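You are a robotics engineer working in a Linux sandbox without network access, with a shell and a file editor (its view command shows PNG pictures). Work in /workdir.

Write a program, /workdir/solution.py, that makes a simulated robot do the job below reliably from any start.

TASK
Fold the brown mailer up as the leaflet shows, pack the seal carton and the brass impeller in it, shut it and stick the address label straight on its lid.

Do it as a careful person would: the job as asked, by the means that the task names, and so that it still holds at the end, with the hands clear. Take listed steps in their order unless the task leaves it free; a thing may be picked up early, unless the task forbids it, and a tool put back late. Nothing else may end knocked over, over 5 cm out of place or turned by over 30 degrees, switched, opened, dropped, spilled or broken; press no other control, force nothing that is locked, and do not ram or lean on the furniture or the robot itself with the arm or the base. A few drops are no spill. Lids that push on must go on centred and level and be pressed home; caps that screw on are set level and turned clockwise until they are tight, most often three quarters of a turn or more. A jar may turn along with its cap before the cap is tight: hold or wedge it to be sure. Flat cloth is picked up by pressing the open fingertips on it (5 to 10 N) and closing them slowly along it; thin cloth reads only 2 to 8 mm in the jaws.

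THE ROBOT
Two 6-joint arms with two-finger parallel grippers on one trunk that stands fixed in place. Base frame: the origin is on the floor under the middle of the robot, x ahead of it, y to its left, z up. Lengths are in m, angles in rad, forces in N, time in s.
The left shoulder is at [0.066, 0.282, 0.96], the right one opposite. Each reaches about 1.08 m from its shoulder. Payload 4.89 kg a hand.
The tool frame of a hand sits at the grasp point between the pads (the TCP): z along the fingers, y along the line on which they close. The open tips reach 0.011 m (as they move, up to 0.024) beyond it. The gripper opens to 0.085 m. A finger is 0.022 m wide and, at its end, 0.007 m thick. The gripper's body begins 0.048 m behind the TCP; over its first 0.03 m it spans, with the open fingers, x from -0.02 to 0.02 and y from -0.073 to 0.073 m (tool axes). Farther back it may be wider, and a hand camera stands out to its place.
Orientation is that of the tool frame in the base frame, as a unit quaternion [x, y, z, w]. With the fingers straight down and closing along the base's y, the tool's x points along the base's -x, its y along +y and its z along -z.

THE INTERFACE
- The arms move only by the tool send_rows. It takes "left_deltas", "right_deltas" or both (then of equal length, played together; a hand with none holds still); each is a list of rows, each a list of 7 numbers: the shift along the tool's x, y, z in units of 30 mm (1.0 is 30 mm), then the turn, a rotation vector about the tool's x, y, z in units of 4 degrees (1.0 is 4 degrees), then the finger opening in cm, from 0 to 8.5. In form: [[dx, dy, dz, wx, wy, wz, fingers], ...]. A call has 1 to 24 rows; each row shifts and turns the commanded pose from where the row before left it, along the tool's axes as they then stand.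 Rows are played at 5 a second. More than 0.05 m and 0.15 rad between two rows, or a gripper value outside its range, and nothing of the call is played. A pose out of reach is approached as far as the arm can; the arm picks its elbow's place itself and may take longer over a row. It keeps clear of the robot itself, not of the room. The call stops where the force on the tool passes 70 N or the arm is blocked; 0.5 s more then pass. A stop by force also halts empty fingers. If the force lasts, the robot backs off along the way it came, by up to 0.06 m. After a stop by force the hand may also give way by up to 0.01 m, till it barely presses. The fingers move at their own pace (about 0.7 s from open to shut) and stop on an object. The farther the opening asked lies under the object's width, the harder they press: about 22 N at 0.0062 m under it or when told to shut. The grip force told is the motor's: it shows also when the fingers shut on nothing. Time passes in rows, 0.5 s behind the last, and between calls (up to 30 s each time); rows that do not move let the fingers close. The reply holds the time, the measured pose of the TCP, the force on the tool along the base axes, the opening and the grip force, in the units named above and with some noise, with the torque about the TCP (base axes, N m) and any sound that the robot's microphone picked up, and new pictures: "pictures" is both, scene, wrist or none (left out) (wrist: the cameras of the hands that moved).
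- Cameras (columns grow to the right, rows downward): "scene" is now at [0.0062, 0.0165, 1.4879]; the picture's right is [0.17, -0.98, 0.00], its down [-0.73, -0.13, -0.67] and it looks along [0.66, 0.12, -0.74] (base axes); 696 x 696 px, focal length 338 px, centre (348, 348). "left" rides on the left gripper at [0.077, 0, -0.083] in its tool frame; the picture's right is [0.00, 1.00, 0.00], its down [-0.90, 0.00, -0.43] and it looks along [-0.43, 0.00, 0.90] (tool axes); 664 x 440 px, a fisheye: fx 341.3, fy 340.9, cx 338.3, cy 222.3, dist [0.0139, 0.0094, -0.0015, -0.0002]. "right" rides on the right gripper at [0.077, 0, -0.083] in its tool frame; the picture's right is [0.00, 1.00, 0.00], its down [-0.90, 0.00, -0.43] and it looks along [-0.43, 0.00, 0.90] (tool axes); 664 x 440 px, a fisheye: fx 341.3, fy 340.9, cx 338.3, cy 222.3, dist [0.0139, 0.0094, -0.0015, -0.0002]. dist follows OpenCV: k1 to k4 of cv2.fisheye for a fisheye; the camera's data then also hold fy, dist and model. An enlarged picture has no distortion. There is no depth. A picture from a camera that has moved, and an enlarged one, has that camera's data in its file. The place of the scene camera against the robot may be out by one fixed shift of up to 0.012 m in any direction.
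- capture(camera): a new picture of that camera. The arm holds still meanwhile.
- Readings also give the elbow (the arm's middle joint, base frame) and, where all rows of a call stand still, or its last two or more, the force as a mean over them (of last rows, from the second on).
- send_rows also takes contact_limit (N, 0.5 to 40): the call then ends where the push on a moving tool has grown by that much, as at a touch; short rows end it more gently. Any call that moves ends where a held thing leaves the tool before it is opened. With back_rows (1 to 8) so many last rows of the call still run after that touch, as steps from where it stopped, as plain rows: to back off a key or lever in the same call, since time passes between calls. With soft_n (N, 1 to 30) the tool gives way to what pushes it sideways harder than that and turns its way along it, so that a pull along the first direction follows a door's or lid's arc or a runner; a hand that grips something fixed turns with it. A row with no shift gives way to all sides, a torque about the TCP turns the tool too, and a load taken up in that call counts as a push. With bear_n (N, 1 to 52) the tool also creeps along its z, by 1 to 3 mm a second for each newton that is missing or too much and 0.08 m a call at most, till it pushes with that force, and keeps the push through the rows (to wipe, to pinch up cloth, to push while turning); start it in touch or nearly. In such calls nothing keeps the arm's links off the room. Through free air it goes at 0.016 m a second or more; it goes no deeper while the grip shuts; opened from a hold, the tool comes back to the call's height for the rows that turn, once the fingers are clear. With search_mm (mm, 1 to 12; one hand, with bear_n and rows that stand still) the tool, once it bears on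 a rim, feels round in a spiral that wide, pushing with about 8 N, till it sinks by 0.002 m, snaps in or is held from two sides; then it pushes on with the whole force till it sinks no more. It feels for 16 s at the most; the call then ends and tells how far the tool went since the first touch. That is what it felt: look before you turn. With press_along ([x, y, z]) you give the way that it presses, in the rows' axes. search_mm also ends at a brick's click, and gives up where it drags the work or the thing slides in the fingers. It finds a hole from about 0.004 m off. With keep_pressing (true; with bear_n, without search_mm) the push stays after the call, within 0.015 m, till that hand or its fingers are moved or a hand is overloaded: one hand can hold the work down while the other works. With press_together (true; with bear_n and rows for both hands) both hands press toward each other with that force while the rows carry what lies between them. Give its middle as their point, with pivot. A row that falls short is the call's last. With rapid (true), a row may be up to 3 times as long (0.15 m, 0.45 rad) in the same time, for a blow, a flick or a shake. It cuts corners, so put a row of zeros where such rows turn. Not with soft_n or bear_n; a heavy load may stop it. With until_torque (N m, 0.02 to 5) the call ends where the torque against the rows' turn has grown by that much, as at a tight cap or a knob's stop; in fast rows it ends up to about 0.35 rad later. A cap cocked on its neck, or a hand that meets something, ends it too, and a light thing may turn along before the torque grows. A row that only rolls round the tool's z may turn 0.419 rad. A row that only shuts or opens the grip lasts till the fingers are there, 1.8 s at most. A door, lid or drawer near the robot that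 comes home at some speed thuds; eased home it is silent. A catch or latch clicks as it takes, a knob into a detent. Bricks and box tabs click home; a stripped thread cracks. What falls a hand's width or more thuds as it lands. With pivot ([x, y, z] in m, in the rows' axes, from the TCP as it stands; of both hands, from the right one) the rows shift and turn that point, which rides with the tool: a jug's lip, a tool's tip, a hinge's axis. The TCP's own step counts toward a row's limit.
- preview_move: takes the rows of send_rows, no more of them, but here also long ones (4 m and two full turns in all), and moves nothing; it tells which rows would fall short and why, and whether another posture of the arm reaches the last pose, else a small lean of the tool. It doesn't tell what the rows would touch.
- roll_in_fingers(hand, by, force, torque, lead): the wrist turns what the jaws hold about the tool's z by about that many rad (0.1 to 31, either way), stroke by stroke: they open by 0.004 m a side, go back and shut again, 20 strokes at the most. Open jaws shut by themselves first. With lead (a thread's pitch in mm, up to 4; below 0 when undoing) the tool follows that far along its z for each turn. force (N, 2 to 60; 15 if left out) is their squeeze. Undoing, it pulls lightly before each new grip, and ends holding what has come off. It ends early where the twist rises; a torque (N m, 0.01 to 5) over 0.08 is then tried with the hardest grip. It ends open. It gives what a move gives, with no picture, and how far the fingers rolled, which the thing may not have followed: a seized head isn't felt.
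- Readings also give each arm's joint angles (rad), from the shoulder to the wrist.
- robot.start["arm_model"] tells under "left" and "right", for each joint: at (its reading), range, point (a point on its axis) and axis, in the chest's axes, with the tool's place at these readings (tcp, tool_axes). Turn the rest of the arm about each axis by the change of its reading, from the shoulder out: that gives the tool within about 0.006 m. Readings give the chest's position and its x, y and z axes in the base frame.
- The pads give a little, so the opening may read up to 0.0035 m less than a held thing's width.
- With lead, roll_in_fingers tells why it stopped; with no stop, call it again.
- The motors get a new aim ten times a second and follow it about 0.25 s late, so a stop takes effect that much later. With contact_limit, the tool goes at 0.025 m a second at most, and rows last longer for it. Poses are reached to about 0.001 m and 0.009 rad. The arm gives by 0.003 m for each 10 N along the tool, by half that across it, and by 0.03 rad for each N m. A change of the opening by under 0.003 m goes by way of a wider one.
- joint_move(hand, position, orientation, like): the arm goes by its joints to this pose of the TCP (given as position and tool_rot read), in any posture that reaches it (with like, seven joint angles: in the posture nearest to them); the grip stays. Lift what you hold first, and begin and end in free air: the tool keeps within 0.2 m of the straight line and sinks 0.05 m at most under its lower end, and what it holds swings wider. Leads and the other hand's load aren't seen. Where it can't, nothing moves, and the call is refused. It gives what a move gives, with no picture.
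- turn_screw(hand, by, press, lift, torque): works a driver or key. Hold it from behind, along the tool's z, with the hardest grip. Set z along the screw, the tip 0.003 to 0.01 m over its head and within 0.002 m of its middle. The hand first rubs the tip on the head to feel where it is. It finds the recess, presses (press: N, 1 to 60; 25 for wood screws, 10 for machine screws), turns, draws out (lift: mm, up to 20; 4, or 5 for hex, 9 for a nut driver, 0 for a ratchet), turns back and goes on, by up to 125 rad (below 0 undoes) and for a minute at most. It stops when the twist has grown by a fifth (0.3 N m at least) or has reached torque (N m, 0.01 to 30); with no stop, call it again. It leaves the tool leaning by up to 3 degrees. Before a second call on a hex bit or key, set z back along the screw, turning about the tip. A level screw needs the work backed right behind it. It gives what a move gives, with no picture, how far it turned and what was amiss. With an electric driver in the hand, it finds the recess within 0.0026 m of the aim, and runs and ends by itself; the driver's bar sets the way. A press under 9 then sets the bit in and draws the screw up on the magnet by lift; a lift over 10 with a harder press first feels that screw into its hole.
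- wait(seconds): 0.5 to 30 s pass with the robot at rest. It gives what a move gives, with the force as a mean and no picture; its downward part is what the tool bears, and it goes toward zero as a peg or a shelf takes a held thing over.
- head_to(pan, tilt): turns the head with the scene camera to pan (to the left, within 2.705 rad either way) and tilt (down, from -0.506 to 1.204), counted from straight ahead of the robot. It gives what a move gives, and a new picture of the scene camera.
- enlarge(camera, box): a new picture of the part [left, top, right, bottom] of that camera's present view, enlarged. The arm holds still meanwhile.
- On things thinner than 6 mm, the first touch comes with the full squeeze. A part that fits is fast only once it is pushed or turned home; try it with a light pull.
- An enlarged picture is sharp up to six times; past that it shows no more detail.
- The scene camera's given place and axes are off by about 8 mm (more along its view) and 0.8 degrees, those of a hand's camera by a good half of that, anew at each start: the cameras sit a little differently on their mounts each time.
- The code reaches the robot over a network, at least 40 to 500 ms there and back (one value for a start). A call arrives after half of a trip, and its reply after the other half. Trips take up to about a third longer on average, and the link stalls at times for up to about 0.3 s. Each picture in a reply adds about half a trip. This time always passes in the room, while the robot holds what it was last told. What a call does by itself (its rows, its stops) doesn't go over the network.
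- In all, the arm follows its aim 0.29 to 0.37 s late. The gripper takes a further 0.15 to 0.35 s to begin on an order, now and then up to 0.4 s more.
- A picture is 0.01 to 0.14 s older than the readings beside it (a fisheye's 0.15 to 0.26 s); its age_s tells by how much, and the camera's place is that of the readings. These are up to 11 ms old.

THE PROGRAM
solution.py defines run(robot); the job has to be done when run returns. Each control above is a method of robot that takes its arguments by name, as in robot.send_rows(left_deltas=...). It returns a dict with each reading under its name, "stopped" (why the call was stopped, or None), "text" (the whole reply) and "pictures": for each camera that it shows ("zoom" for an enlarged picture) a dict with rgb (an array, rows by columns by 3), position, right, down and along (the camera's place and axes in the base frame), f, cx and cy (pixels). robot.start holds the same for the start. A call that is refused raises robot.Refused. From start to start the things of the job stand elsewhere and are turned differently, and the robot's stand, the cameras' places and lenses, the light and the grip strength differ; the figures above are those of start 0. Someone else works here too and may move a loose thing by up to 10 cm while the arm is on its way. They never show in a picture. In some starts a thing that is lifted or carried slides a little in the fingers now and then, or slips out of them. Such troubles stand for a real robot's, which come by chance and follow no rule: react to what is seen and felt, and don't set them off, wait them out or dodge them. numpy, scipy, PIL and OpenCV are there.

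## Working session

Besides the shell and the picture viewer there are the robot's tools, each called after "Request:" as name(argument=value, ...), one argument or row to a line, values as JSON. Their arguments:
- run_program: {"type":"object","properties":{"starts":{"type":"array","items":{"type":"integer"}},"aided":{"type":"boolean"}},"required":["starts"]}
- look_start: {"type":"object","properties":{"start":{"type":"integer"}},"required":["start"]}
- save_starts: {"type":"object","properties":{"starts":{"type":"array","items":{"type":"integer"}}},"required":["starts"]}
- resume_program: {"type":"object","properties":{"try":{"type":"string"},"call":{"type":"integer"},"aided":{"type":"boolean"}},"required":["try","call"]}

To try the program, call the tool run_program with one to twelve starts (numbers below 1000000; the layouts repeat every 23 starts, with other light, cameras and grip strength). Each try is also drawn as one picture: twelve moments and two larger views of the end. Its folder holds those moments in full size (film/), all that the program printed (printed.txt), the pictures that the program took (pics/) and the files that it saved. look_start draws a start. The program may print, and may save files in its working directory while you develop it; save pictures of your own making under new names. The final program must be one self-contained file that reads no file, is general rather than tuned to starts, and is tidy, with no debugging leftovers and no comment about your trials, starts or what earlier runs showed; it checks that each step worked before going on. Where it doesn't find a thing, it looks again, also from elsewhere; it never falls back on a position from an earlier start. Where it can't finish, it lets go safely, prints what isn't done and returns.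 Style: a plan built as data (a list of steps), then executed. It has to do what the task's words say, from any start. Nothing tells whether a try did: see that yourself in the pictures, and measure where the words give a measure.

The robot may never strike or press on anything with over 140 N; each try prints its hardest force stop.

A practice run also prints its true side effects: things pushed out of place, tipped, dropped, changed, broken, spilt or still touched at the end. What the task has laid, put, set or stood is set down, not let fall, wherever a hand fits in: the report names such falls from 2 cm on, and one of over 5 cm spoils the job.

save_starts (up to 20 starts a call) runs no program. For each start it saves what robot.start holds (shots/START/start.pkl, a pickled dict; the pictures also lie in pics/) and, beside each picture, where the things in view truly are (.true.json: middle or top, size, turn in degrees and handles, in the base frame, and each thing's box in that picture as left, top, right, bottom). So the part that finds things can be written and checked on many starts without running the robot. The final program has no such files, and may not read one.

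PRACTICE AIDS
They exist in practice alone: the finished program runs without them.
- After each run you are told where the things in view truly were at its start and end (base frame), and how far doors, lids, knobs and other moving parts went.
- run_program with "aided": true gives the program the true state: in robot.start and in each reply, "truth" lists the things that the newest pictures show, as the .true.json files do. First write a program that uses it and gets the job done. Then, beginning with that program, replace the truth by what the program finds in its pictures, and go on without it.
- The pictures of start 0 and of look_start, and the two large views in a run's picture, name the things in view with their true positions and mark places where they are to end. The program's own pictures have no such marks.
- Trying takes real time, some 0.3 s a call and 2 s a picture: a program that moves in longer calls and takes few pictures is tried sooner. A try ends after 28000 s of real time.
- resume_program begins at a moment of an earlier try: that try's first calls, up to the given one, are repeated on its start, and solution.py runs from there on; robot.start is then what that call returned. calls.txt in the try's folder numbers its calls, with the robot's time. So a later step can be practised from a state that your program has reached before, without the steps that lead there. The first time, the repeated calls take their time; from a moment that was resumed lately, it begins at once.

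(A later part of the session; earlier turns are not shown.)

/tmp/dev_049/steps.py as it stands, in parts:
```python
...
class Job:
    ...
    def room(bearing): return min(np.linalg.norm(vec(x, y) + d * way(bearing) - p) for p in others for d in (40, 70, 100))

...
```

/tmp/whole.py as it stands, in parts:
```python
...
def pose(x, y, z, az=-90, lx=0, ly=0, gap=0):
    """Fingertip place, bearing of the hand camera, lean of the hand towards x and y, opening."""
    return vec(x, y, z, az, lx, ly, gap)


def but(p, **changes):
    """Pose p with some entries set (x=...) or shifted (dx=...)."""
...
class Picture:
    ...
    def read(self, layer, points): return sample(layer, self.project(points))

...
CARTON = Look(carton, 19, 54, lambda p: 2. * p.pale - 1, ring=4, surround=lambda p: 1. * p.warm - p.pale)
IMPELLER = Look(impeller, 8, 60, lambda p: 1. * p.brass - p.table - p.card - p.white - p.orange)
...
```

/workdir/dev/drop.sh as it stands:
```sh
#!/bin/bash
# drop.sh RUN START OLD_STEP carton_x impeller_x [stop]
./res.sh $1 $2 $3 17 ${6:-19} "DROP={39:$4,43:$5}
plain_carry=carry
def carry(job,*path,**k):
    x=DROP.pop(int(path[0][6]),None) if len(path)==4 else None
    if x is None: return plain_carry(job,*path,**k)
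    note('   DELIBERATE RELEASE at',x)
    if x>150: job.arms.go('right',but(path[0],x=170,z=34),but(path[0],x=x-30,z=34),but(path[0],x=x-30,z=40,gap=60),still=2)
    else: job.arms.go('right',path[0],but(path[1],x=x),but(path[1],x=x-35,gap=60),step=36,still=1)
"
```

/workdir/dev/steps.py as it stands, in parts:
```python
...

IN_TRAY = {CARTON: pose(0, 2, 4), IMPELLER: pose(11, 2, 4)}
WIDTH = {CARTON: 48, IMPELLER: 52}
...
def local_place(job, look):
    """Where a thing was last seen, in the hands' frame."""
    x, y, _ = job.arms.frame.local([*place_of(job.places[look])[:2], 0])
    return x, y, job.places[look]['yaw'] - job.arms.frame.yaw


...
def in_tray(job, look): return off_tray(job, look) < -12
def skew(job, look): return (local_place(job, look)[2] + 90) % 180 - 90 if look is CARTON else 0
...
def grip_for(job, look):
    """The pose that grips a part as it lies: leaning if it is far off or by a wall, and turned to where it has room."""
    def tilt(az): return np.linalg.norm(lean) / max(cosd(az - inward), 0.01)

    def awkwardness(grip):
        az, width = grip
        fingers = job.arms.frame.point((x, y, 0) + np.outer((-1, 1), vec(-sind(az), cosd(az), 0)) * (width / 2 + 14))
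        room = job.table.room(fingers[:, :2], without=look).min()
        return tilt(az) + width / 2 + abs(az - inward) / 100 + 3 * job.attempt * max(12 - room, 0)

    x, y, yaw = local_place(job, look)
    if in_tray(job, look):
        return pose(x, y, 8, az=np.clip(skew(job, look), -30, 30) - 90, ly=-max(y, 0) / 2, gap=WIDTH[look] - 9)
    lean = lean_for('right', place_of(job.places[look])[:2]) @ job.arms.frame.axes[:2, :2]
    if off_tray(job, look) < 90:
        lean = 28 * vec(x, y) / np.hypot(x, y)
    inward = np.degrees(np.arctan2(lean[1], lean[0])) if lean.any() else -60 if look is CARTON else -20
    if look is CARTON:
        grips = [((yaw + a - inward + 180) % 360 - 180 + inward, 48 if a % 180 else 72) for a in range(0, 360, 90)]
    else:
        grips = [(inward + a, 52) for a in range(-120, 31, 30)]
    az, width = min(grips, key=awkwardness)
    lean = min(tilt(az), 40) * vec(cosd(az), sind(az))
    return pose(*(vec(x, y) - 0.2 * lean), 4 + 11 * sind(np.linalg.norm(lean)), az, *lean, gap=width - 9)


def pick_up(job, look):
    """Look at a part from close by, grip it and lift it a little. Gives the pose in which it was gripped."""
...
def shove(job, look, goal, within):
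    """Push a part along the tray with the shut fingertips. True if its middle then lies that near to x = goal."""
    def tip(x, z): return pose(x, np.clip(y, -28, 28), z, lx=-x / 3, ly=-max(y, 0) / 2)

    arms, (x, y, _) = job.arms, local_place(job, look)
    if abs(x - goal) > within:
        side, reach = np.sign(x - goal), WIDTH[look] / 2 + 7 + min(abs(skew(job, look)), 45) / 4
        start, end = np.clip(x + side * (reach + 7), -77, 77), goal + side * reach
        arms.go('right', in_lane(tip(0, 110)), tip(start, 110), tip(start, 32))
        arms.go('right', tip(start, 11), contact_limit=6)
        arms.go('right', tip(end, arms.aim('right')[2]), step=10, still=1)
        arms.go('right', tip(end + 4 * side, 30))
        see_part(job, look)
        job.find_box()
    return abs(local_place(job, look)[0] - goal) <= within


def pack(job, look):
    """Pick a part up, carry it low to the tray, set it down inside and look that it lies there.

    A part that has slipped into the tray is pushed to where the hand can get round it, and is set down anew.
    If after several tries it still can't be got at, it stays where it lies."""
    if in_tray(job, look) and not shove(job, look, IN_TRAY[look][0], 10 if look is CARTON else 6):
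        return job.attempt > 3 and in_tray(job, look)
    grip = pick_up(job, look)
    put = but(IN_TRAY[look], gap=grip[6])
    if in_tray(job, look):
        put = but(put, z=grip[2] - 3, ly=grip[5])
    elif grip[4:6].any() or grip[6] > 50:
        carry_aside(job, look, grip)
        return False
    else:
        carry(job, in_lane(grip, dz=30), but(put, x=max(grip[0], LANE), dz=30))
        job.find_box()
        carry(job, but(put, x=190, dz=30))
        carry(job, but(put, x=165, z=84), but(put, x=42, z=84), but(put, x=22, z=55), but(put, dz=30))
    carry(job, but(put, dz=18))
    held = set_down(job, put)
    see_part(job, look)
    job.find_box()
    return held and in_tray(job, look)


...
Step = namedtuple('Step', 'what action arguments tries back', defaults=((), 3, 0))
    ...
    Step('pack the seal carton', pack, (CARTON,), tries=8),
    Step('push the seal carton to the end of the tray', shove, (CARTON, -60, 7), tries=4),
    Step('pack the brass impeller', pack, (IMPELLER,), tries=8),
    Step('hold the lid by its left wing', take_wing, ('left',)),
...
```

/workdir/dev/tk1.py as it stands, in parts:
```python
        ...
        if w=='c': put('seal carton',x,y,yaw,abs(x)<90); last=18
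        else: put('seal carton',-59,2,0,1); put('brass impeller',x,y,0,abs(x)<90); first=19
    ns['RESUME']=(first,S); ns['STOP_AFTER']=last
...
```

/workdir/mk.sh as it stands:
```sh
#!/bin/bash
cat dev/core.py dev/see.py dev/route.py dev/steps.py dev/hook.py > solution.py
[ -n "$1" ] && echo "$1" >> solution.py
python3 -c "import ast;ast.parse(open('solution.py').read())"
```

View /workdir/runs/058_start49/film.png

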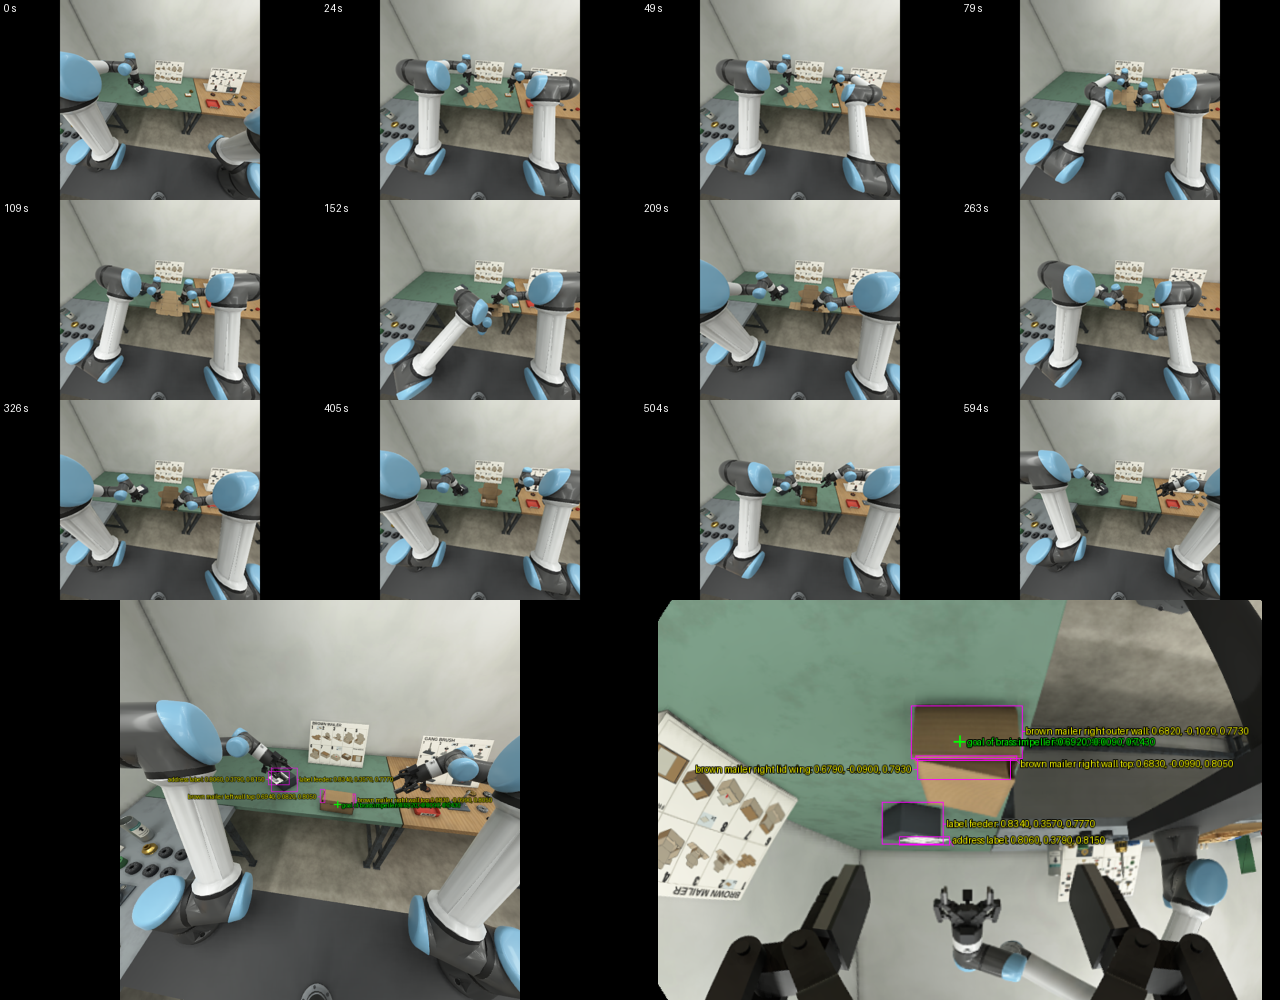

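```bash
cd /workdir && python3 - <<'P'
s=open('dev/steps.py').read()
s=s.replace("CARTON: pose(0, 2, 4), IMPELLER: pose(11, 2, 4)}","CARTON: pose(0, 2, 4), IMPELLER: pose(23, 2, 4, az=-52)}")
s=s.replace("""        return pose(x, y, 8, az=np.clip(skew(job, look), -30, 30) - 90, ly=-max(y, 0) / 2, gap=WIDTH[look] - 9)
""","""        return but(IN_TRAY[look], x=x, y=y, z=8, daz=np.clip(skew(job, look), -30, 30),
                   ly=np.clip(-0.7 * y, -8, 8), gap=WIDTH[look] - 9)
""")
s=s.replace("10 if look is CARTON else 6)","10 if look is CARTON else 5)")
s=s.replace("""    Step('push the seal carton to the end of the tray', shove, (CARTON, -60, 7), tries=4),
""","""    Step('push the seal carton aside, but clear of where the wing comes in', shove, (CARTON, -42, 6), tries=4),
""")
s=s.replace("but(put, x=22, z=55)","but(put, x=23, z=55)")
s=s.replace('''    """The pose that grips a part as it lies: leaning if it is far off or by a wall, and turned to where it has room."""''','''    """The pose that grips a part as it lies: leaning if it is far off or by a wall, turned to where it has room."""''')
open('dev/steps.py','w').write(s)
P
sed -i "s/put('seal carton',-59,2,0,1)/put('seal carton',-42,2,0,1)/" dev/tk1.py
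(python3 dev/tk1.py n i,39,-4 i,44,10 i,19,-10 > /tmp/k1.txt 2>&1 &) ; python3 dev/tk1.py i,27,9 i,15,2 c,30,-8,15 c,-12,10,-5  > /tmp/k2.txt 2>&1; sleep 15; cat /tmp/k1.txt /tmp/k2.txt | grep -v "^    fi[tn]" | cut -c1-200
```

```text
===== n
      seal carton [340. -10.   8.] yaw 130 tilt 0      brass impeller [330.  90.   8.] yaw 90 tilt 0  tray [685.  61. 741.]
17 pack: True c19 t306 Fr=87 Ba=83
     touched {'padR>seal carton': 0.0, 'padR>top': 2.7, 'padR>floor': 0.0}
      seal carton [-0.  4. 11.] yaw 90 tilt 0      brass impeller [330.  90.   8.] yaw 90 tilt 0  tray [685.  61. 741.]
18 shove: True c27 t318 Fr=87 Ba=83
     touched {'padR>seal carton': 0.0}
      seal carton [-45.   4.  11.] yaw 90 tilt 0      brass impeller [330.  90.   8.] yaw 90 tilt 0  tray [685.  61. 741.]
19 pack: True c44 t343 Fr=86 Ba=83
repeats
     touched {'padR>brass impeller': 0.0, 'padR>top': 2.0, 'couplerR>RIW': 1.1, 'padR>floor': 0.0, 'couplerR>RWT': 2.5, 'couplerR>RBE': 4.5, 'padR>seal carton': 4.8}
      seal carton [-45.   4.  11.] yaw 90 tilt 0      brass impeller [26.  0. 10.] yaw 58 tilt 0  tray [685.  61. 741.]
peak 15 N
===== i,39,-4
      seal carton [-42.   2.  11.] yaw 90 tilt 0      brass impeller [39. -4. 10.] yaw 90 tilt 0  tray [685.  61. 741.]
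19 pack: True c23 t314 Fr=87 Ba=83
repeats
     touched {'padR>RIW': 1.0, 'padR>brass impeller': 0.0, 'padR>seal carton': 1.9, 'couplerR>RWT': 2.2, 'couplerR>RIW': 0.8, 'knuckleR>RIW': 3.4, 'couplerR>RBE': 4.3, 'sboxR>lid': 1.8, 'couplerR>lid'
      seal carton [-42.   2.  11.] yaw 90 tilt 0      brass impeller [25.  2. 10.] yaw 90 tilt 0  tray [685.  61. 741.]
peak 38 N
===== i,44,10
      seal carton [-42.   2.  11.] yaw 90 tilt 0      brass impeller [44. 10. 10.] yaw 90 tilt 0  tray [685.  61. 741.]
19 pack: True c23 t314 Fr=87 Ba=83
repeats
     touched {'padR>RIW': 0.9, 'padR>brass impeller': 0.0, 'padR>seal carton': 0.3, 'couplerR>RIW': 0.9, 'couplerR>RWT': 2.4, 'padR>floor': 0.0, 'couplerR>FW': 0.0, 'padR>top': 2.8, 'knuckleR>RIW': 3.
      seal carton [-42.   2.  11.] yaw 90 tilt 0      brass impeller [25.  0. 10.] yaw 90 tilt 0  tray [685.  61. 741.]
peak 19 N
===== i,19,-10
      seal carton [-42.   2.  11.] yaw 90 tilt 0      brass impeller [ 19. -10.  10.] yaw 90 tilt 0  tray [685.  61. 741.]
19 pack: False c13 t299 Ba=83
     touched {'padR>seal carton': 0.0, 'padR>brass impeller': 0.0}
      seal carton [-58.  19.  11.] yaw 89 tilt 0      brass impeller [ 20. -13.  10.] yaw 86 tilt 0  tray [687.  73. 741.]
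19 pack: True c26 t318 Fr=87 Ba=83
repeats 19:pack
     touched {'couplerR>FW': 3.8, 'padR>brass impeller': 0.0, 'padR>floor': 0.0, 'sboxR>lid': 0.0, 'couplerR>lid': 0.6, 'couplerR>BW': 0.8, 'couplerR>RIW': 2.6, 'padR>top': 2.8, 'couplerR>RWT': 4.0, '
      seal carton [-58.  18.  11.] yaw 89 tilt 0      brass impeller [25.  0. 10.] yaw 86 tilt 0  tray [692.  72. 741.]
peak 39 N
===== i,27,9
      seal carton [-42.   2.  11.] yaw 90 tilt 0      brass impeller [27.  9. 10.] yaw 90 tilt 0  tray [685.  61. 741.]
19 pack: True c15 t302 Ba=83
repeats
     touched {'padR>seal carton': 2.8, 'couplerR>RWT': 1.4, 'couplerR>RIW': 0.0, 'knuckleR>RIW': 3.0, 'couplerR>RBE': 4.7, 'padR>brass impeller': 0.0, 'padR>floor': 0.0, 'couplerR>FW': 0.3, 'padR>top'
      seal carton [-42.   2.  11.] yaw 90 tilt 0      brass impeller [25.  0. 10.] yaw 90 tilt 0  tray [685.  61. 741.]
peak 16 N
===== i,15,2
      seal carton [-42.   2.  11.] yaw 90 tilt 0      brass impeller [15.  2. 10.] yaw 90 tilt 0  tray [685.  61. 741.]
19 pack: False c10 t294 Ba=83
     touched {'padR>seal carton': 0.0, 'padR>brass impeller': 0.5}
      seal carton [-42.   2.  11.] yaw 90 tilt 0      brass impeller [15.  2. 10.] yaw 90 tilt 0  tray [685.  61. 741.]
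19 pack: False c18 t306 Fr=87 Ba=83
     touched {'padR>seal carton': 0.0, 'padR>brass impeller': 0.6}
      seal carton [-41.   2.  11.] yaw 90 tilt 0      brass impeller [15.  2. 10.] yaw 90 tilt 0  tray [685.  61. 741.]
19 pack: False c26 t318 Fr=87 Ba=83
     touched {'padR>seal carton': 0.0, 'padR>brass impeller': 0.5}
      seal carton [-40.   2.  11.] yaw 90 tilt 0      brass impeller [15.  2. 10.] yaw 90 tilt 0  tray [685.  61. 741.]
19 pack: False c34 t329 Fr=86 Ba=83
     touched {'padR>seal carton': 0.0, 'padR>brass impeller': 0.6}
      seal carton [-39.   2.  11.] yaw 90 tilt 0      brass impeller [15.  2. 10.] yaw 90 tilt 0  tray [685.  61. 741.]
19 pack: True c42 t341 Fr=86 Ba=83
repeats 19:pack 19:pack 19:pack 19:pack
     touched {'padR>seal carton': 0.0, 'padR>brass impeller': 0.6}
      seal carton [-38.   2.  11.] yaw 90 tilt 0      brass impeller [15.  2. 10.] yaw 90 tilt 0  tray [685.  61. 741.]
peak 12 N
===== c,30,-8,15
      seal carton [30. -8. 11.] yaw 105 tilt 0      brass impeller [330.  90.   8.] yaw 90 tilt 0  tray [685.  61. 741.]
17 pack: True c23 t312 Fr=87 Ba=83
     touched {'padR>seal carton': 0.0, 'sboxR>lid': 0.0, 'padR>floor': 0.0, 'padR>top': 3.0}
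      seal carton [ 0.  2. 11.] yaw 90 tilt 0      brass impeller [330.  90.   8.] yaw 90 tilt 0  tray [686.  61. 741.]
18 shove: True c31 t324 Fr=86 Ba=83
repeats
     touched {'padR>seal carton': 0.0}
      seal carton [-45.   2.  11.] yaw 90 tilt 0      brass impeller [330.  90.   8.] yaw 90 tilt 0  tray [686.  61. 741.]
peak 16 N
===== c,-12,10,-5
      seal carton [-12.  10.  11.] yaw 85 tilt 0      brass impeller [330.  90.   8.] yaw 90 tilt 0  tray [685.  61. 741.]
17 pack: True c23 t312 Fr=87 Ba=83
     touched {'padR>seal carton': 0.0, 'padR>floor': 0.0, 'padR>top': 3.0}
      seal carton [ 0.  1. 11.] yaw 90 tilt 0      brass impeller [330.  90.   8.] yaw 90 tilt 0  tray [685.  61. 741.]
18 shove: True c31 t324 Fr=86 Ba=83
repeats
     touched {'padR>seal carton': 0.0}
      seal carton [-45.   1.  11.] yaw 90 tilt 0      brass impeller [330.  90.   8.] yaw 90 tilt 0  tray [685.  61. 741.]
peak 16 N
```

```bash
cd /workdir && sed -i 's|WIDTH\[look\] / 2 + 7 + min|WIDTH[look] / 2 + 9 + min|; s|np.clip(x + side \* (reach + 7), -77, 77)|np.clip(x + side * (reach + 6), -77, 77)|' dev/steps.py && awk 'length>120{print FILENAME": "FNR": "length}' dev/core.py dev/see.py dev/route.py dev/steps.py; sed -i 's/if len(path)==4 else/if len(path)==4 and len(k)==0 else/' dev/drop.sh; dev/drop.sh 055 31 17 160 70 25
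```

```text
call 134
```

Request:
resume_program(
  try="055_start31",
  call=134,
  aided=true,
)

```text
start 31: the program ran to its end; ended at 617 s after 159 calls; force stops 0; side effects: ml impeller was dropped, not set down; brass impeller was let fall 7 cm into its place; picture: runs/059_start31/film.png
truly, at the start (base frame, m): brown mailer middle [0.759, -0.02, 0.741], turned -110.0 degrees; seal carton middle [0.713, -0.35, 0.749], turned -28.0 degrees; brown mailer inside top [0.763, -0.021, 0.743], turned -110.0 degrees; brass impeller middle [0.877, -0.265, 0.749], turned -136.0 degrees; address label middle [0.798, 0.383, 0.815], turned -103.0 degrees; brown mailer left front ear middle [0.716, 0.118, 0.741], turned to -0.0 degrees (shut 90.0, open 0.0); brown mailer front wall middle [0.676, 0.01, 0.741], turned to 0.0 degrees (shut 90.0, open 0.0); brown mailer left outer wall middle [0.801, 0.098, 0.741], turned to -0.0 degrees (shut 90.0, open 0.0); brown mailer left wall top middle [0.813, 0.131, 0.741], turned to 0.0 degrees (shut 90.0, open 0.0); brown mailer left inner wall middle [0.825, 0.163, 0.741], turned to 0.0 degrees (shut 90.0, open 0.0); brown mailer right inner wall middle [0.693, -0.202, 0.741], turned to 0.0 degrees (shut 90.0, open 0.0); scrap tray middle [0.73, -0.52, 0.755], turned -90.0 degrees; brown mailer right front ear middle [0.638, -0.098, 0.741], turned to -0.0 degrees (shut 90.0, open 0.0); brown mailer right wall top middle [0.705, -0.17, 0.741], turned to 0.0 degrees (shut 90.0, open 0.0); label feeder middle [0.832, 0.375, 0.777], turned -103.0 degrees; brown mailer left back ear middle [0.879, 0.059, 0.741], turned to 0.0 degrees (shut 90.0, open 0.0)
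truly, at the end (base frame, m): brown mailer middle [0.712, 0.003, 0.741], turned -89.0 degrees; seal carton middle [0.711, 0.046, 0.752], turned 2.0 degrees; brass impeller middle [0.708, -0.004, 0.752], turned -179.0 degrees; address label middle [0.798, 0.383, 0.815], turned -103.0 degrees; brown mailer left wall top middle [0.711, 0.094, 0.805], turned to 88.8 degrees (shut 90.0, open 0.0); brown mailer right wall top middle [0.713, -0.087, 0.805], turned to 87.4 degrees (shut 90.0, open 0.0); brown mailer left outer wall middle [0.711, 0.097, 0.773], turned to 89.6 degrees (shut 90.0, open 0.0); brown mailer right outer wall middle [0.713, -0.09, 0.773], turned to 89.6 degrees (shut 90.0, open 0.0); brown mailer left front ear middle [0.676, 0.093, 0.774], turned to 89.5 degrees (shut 90.0, open 0.0); brown mailer right front ear middle [0.679, -0.087, 0.774], turned to 89.5 degrees (shut 90.0, open 0.0); brown mailer left inner wall middle [0.711, 0.09, 0.774], turned to 90.5 degrees (shut 90.0, open 0.0); brown mailer right inner wall middle [0.713, -0.083, 0.774], turned to 91.9 degrees (shut 90.0, open 0.0); brown mailer left lid wing middle [0.712, 0.084, 0.779], turned to 94.2 degrees (shut 90.0, open 0.0); brown mailer right lid wing middle [0.714, -0.077, 0.779], turned to 93.0 degrees (shut 90.0, open 0.0); brown mailer right back ear middle [0.744, -0.086, 0.771], turned to 89.5 degrees (shut 90.0, open 0.0); label feeder middle [0.832, 0.375, 0.777], turned -103.0 degrees
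truly, parts that move: brown mailer left front ear turns from 90 (shut) to 0 (open) degrees: -0 at the start, -0 to 89.7 on the way, 89.5 at the end; brown mailer front wall turns from 90 (shut) to 0 (open) degrees: 0 at the start, 0 to 84.1 on the way, 84 at the end; brown mailer left outer wall turns from 90 (shut) to 0 (open) degrees: -0 at the start, -0 to 89.6 on the way, 89.6 at the end; brown mailer left wall top turns from 90 (shut) to 0 (open) degrees: 0 at the start, 0 to 89 on the way, 88.8 at the end; brown mailer left inner wall turns from 90 (shut) to 0 (open) degrees: 0 at the start, 0 to 90.5 on the way, 90.5 at the end; brown mailer right inner wall turns from 90 (shut) to 0 (open) degrees: 0 at the start, 0 to 91.9 on the way, 91.9 at the end; brown mailer right front ear turns from 90 (shut) to 0 (open) degrees: -0 at the start, -0 to 89.5 on the way, 89.5 at the end; brown mailer right wall top turns from 90 (shut) to 0 (open) degrees: 0 at the start, 0 to 88.1 on the way, 87.4 at the end
repeats 17:pack 17:pack 17:pack 19:pack 19:pack 19:pack 19:pack
```

```bash
cd /workdir && grep -v "as much as\|^    fit" runs/059_start31/log.txt | cut -c1-130 | awk '/^20 take_wing/{exit} {print}'; grep "^2[0-9] " runs/059_start31/log.txt
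```

```text
      c3 R[343.1  32.2 109.2] F[ 0.   0.4 -0.1] g72.6 
    find c4 carton True [ 713. -351.  -28.] true [ 713. -350.  -28.]
      c5 R[345.2  35.5  32.7] F[ 0.6 -0.4  0.4] g72.6 
      c6 R[343.   25.9   8.8] F[ 0.1 -0.2 -0.3] g72.6 
      c7 R[339.8  24.7   9.9] F[-0.1  0.1 -0. ] g48.1 
      c8 R[337.8  20.2  32.3] F[ 0.  -0.7 -0.8] g48.1 
      c9 R[339.7   1.7  32.4] F[ 0.2  0.  -0.2] g48.1 
      c11 R[192.4   2.7  25. ] F[-0.2 -0.1 -1. ] g48.1 
   DELIBERATE RELEASE at 160
      c12 R[127.9   0.1  31.5] F[-0.1 -0.  -0.1] g60.7 
      c13 R[129.4   1.7  41.5] F[ 0.3 -0.2  0.1] g60.7 
      c14 R[124.8 -10.5 111.2] F[-0.  -0.4  0.6] g60.7 
    find c15 carton True [ 698.7 -140.6   -2. ] true [ 698. -140.   -2.]
      c16 R[288.2 -74.3 155.5] F[-0.3 -0.2 -0.9] g0.1 
17 pack: False c17 t344 Fr=84 Ba=84
      c18 R[179.    7.9  84.3] F[-0.5  0.2 -0. ] g85.0 
    find c19 carton True [ 697.7 -139.6   -4. ] true [ 698. -140.   -2.]
      c20 R[152.8   8.6  34.2] F[ 0.  -0.4  0. ] g85.0 
      c21 R[148.2   6.5  27.1] F[-0.1  0.2 -0.6] g85.0 touch
      c22 R[149.5   6.7  28.3] F[-0.1  0.   0.2] g85.0 
      c23 R[184.6  -1.3  98.6] F[ 0.7 -0.2  0. ] g85.0 
    find c24 carton True [ 699.5 -138.2   -2. ] true [ 699. -139.   -3.]
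      c25 R[292.5 -74.5 163.7] F[ 0.9 -0.9  0.9] g0.0 
17 pack: False c25 t360 Fr=84 Ba=84
      c26 R[174.5   2.3  84.7] F[-0.7  0.4  0.1] g85.0 
    find c27 carton True [ 699.5 -138.2   -4. ] true [ 699. -139.   -3.]
      c28 R[149.3  -1.4  32.1] F[-0.3  0.2 -0.4] g85.0 
      c29 R[136.5   3.7  15.7] F[-0.7 -0.1 -0.8] g85.0 
      c30 R[138.3   0.6  14.9] F[0.2 0.  0.2] g72.4 
      c31 R[134.8   1.7  36.1] F[0.8 0.2 0.4] g72.4 
      c32 R[401.9 -11.2  24.5] F[-0.1  0.4 -1. ] g72.4 
      c33 R[403.2 -11.5   8.8] F[0.1 0.3 1. ] g72.4 touch
      c34 R[402.2 -11.7   9.8] F[-0.3 -0.1  0.2] g80.1 
      c35 R[450.6 -14.1  95.9] F[ 0.  -0.3  0.6] g80.1 
    find c36 carton True [ 679.3 -408.1   -2. ] true [ 679. -407.   -3.]
      c37 R[291.7 -72.  161.2] F[ 0.4  0.  -0.2] g0.0 
17 pack: False c37 t384 Fr=84 Ba=84
      c38 R[407.7 -12.4  92.2] F[0.3 0.2 0.1] g71.9 
    find c39 carton True [ 679.3 -407.1   -2. ] true [ 679. -407.   -3.]
      c40 R[410.  -12.5  32.1] F[0.3 0.3 0.2] g71.9 
      c41 R[410.7 -12.8   8.8] F[ 0.4 -0.3  0.5] g71.9 
      c42 R[409.3  -9.9  11.8] F[ 0.1 -0.   0.1] g48.4 
      c43 R[409.6 -12.1  33.2] F[ 0.5 -0.1  0.3] g48.4 
      c44 R[408.7   1.   33. ] F[-0.6  0.6 -0.5] g48.4 
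      c46 R[188.3   4.5  37.2] F[ 0.1 -0.9 -0.9] g48.0 
      c47 R[ 3.2  1.5 34.4] F[-0.2 -1.2 -0.1] g48.0 
      c48 R[ 0.3  1.2 21.6] F[-0.5 -0.8  0.7] g48.0 
      c49 R[0.5 1.7 7.6] F[ 0.  -0.1  0.9] g48.0 touch
      c50 R[0.6 0.4 8.9] F[-0.2 -0.1 -0. ] g56.0 
      c51 R[ -2.1  -1.2 109.8] F[ 0.5 -0.1  0.5] g56.0 
    find c52 carton True [702.7   1.4  -2. ] true [701.   1.  -2.]
      c53 R[292.6 -70.9 151.8] F[0.8 0.4 0.4] g0.0 
17 pack: True c54 t410 Fr=84 Ba=84
      c55 R[40.9  3.6 35.3] F[-0.4 -0.1 -0.4] g0.0 
      c56 R[37.9 -0.4 10.3] F[0.8 0.1 1.1] g0.0 
      c57 R[-8.3  0.9 11. ] F[-0.2 -0.1 -0.3] g0.0 
      c58 R[-4.3 -0.9 29.4] F[ 0.  -0.4  1.1] g0.0 
      c59 R[ -1.9   2.5 109. ] F[-0.1 -0.2  0.4] g0.0 
    find c60 carton True [703.9  45.9   0. ] true [702.  46.  -1.]
      c61 R[292.9 -73.5 150.6] F[ 0.  -0.4 -0.2] g0.0 
18 shove: True c62 t424 Fr=84 Ba=84
      c63 R[316.9 116.8  89.6] F[-0.3  0.7 -0. ] g76.5 
    find c64 impeller True [ 809.3 -320.4    0. ] true [ 808. -320. -137.]
      c65 R[321.9 115.4  32.1] F[-0.1  0.2  0.4] g76.5 
      c66 R[318.9 117.   10.2] F[ 0.2 -0.9 -0.2] g76.5 
      c67 R[320.9 115.7  12.4] F[-0.3  0.2  0.2] g51.6 
      c68 R[321.9 115.3  34.7] F[-0.4  0.3 -1.3] g51.6 
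      c69 R[319.    4.3  33.1] F[-0.1  0.1 -1.1] g51.6 
      c71 R[190.    1.8  38.9] F[ 0.5  0.  -1.2] g51.6 
   DELIBERATE RELEASE at 70
      c72 R[36.6  1.7 76.9] F[-0.5 -0.3  0. ] g60.5 
      c73 R[34.5  1.4 85.1] F[-0.5  0.1  0. ] g60.9 
      c74 R[ 34.7   1.  110.4] F[-0.  -0.2  0. ] g60.9 
    find c75 impeller True [703.3   1.2   0. ] true [698.  -3. 179.]
      c76 R[290.3 -74.8 154.2] F[ 0.  -0.2 -0.3] g0.1 
19 pack: False c77 t450 Fr=84 Ba=84
      c78 R[-39.9   3.7  32. ] F[-0.3 -0.2 -0.2] g0.1 
      c79 R[-39.1   3.4  23. ] F[ 0.2 -0.2  1.6] g0.1 touch
      c80 R[-11.9   0.7  24. ] F[0.7 0.4 0.4] g0.1 
      c81 R[-15.7   0.8  31.7] F[-1.3 -0.9 -0.2] g0.1 
      c82 R[ -8.6   1.8 109.1] F[ 0.3 -0.3  0.8] g0.1 
    find c83 impeller True [704.8  -4.7   0. ] true [698.  -3. 179.]
      c84 R[292.  -70.4 148.5] F[-0.6 -0.2  0.3] g0.1 
19 pack: False c85 t463 Fr=84 Ba=84
      c86 R[-33.2   1.4  34.1] F[0.3 0.5 0.4] g0.1 
      c87 R[-33.2   2.5  22.9] F[-0.4  0.8  1.8] g0.1 touch
      c88 R[-12.2   2.4  22.5] F[ 0.  -0.3  0.1] g0.1 
      c89 R[-16.6   3.2  30.6] F[ 0.4 -0.3 -0.3] g0.1 
      c90 R[-10.1  -1.6 109.6] F[-0.  -0.4  0.6] g0.1 
    find c91 impeller True [704.5  -5.8   0. ] true [698.  -4. 179.]
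      c92 R[286.8 -67.4 147. ] F[-0.9  0.4  0.2] g0.1 
19 pack: False c93 t477 Fr=84 Ba=84
      c94 R[-30.3   1.2  33.8] F[-0.4  0.3  0.2] g0.1 
      c95 R[-31.4   1.6  23. ] F[ 0.2 -1.   0.8] g0.1 touch
      c96 R[-10.2   4.1  25.3] F[ 0.3 -0.1 -0.5] g0.1 
      c97 R[-15.6   2.2  27.9] F[-0.1  0.6  0.5] g0.1 
      c98 R[ -8.9   1.1 111.9] F[ 0.3 -0.6  0.9] g0.1 
    find c99 impeller True [704.2  -4.8   0. ] true [698.  -3. 179.]
      c100 R[291.1 -71.8 146.2] F[-0.6 -0.2  0.1] g0.1 
19 pack: False c101 t490 Fr=84 Ba=84
      c102 R[-30.6   8.3  33.9] F[-0.9  0.5  0.5] g0.1 
      c103 R[-31.4   3.9  23.2] F[ 0.3 -0.7  1.7] g0.1 touch
      c104 R[-12.8  -0.7  24. ] F[0.9 0.  0. ] g0.1 
      c105 R[-16.7   1.6  30.2] F[ 0.4 -0.6 -0.5] g0.1 
      c106 R[ -8.    0.4 111.1] F[ 0.3 -0.5  0.4] g0.1 
    find c107 impeller True [704.9  -5.3   0. ] true [698.  -3. 179.]
      c108 R[288.6 -70.1 148.9] F[ 0.6 -0.5 -0.2] g0.1 
19 pack: True c109 t503 Fr=84 Ba=84
      c110 L[-107.6   65.5  107.9] F[ 0.2 -0.2  0.3] g44.8 
      c111 L[-108.5   67.8  109.1] F[-0.6  0.1  0.5] g13.7 
      c112 L[-107.4   67.3  107.7] F[ 0.6 -0.4  0.4] g3.3 
20 take_wing: True c112 t511 Fr=84 Ba=84
21 fold_tuck: True c124 t539 Fr=84 Ba=84 Tu=58
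22 take_wing: True c127 t546 Fr=84 Ba=84 Tu=58
23 swing_wings: True c134 t566 Fr=84 Ba=84 Tu=58 LW=53 RW=55
24 pinch_wings: True c144 t580 Fr=84 Ba=84 Tu=58 LW=94 RW=93
25 shut_lid: True c159 t615 Fr=84 Ba=84 LW=94 RW=93
```

```bash
cd /workdir && python3 - <<'P'
s=open('dev/steps.py').read()
old=s[s.index("    A part that has slipped into the tray is pushed"):s.index("    grip = pick_up(job, look)\n    put = but(IN_TRAY")]
new='''    A part that has slipped into the tray is pushed to where the hand fits round it, and is set down anew."""
    if in_tray(job, look):
        if job.attempt > 5 or (look is IMPELLER and local_place(job, look)[0] < 18):
            print(f'The {look.shape.__name__} slipped into the tray and could not be gripped there again.')
            return True
        if not shove(job, look, IN_TRAY[look][0], 10 if look is CARTON else 5):
            return False
'''
s=s.replace(old,new)
open('dev/steps.py','w').write(s)
P
sed -n '/^def shove/,/^# ---.*the lid/p' dev/steps.py; ./mk.sh
```

```text
def shove(job, look, goal, within):
    """Push a part along the tray with the shut fingertips. True if its middle then lies that near to x = goal."""
    def tip(x, z): return pose(x, np.clip(y, -28, 28), z, lx=-x / 3, ly=-max(y, 0) / 2)

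    arms, (x, y, _) = job.arms, local_place(job, look)
    if abs(x - goal) > within:
        side, reach = np.sign(x - goal), WIDTH[look] / 2 + 9 + min(abs(skew(job, look)), 45) / 4
        start, end = np.clip(x + side * (reach + 6), -77, 77), goal + side * reach
        arms.go('right', in_lane(tip(0, 110)), tip(start, 110), tip(start, 32))
        arms.go('right', tip(start, 11), contact_limit=6)
        arms.go('right', tip(end, arms.aim('right')[2]), step=10, still=1)
        arms.go('right', tip(end + 4 * side, 30))
        see_part(job, look)
        job.find_box()
    return abs(local_place(job, look)[0] - goal) <= within


def pack(job, look):
    """Pick a part up, carry it low to the tray, set it down inside and look that it lies there.

    A part that has slipped into the tray is pushed to where the hand fits round it, and is set down anew."""
    if in_tray(job, look):
        if job.attempt > 5 or (look is IMPELLER and local_place(job, look)[0] < 18):
            print(f'The {look.shape.__name__} slipped into the tray and could not be gripped there again.')
            return True
        if not shove(job, look, IN_TRAY[look][0], 10 if look is CARTON else 5):
            return False
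    grip = pick_up(job, look)
    put = but(IN_TRAY[look], gap=grip[6])
    if in_tray(job, look):
        put = but(put, z=grip[2] - 3, ly=grip[5])
    elif grip[4:6].any() or grip[6] > 50:
        carry_aside(job, look, grip)
        return False
    else:
        carry(job, in_lane(grip, dz=30), but(put, x=max(grip[0], LANE), dz=30))
        job.find_box()
        carry(job, but(put, x=190, dz=30))
        carry(job, but(put, x=165, z=84), but(put, x=42, z=84), but(put, x=23, z=55), but(put, dz=30))
    carry(job, but(put, dz=18))
    held = set_down(job, put)
    see_part(job, look)
    job.find_box()
    return held and in_tray(job, look)


# ---------------------------------------------------------------- the lid
```

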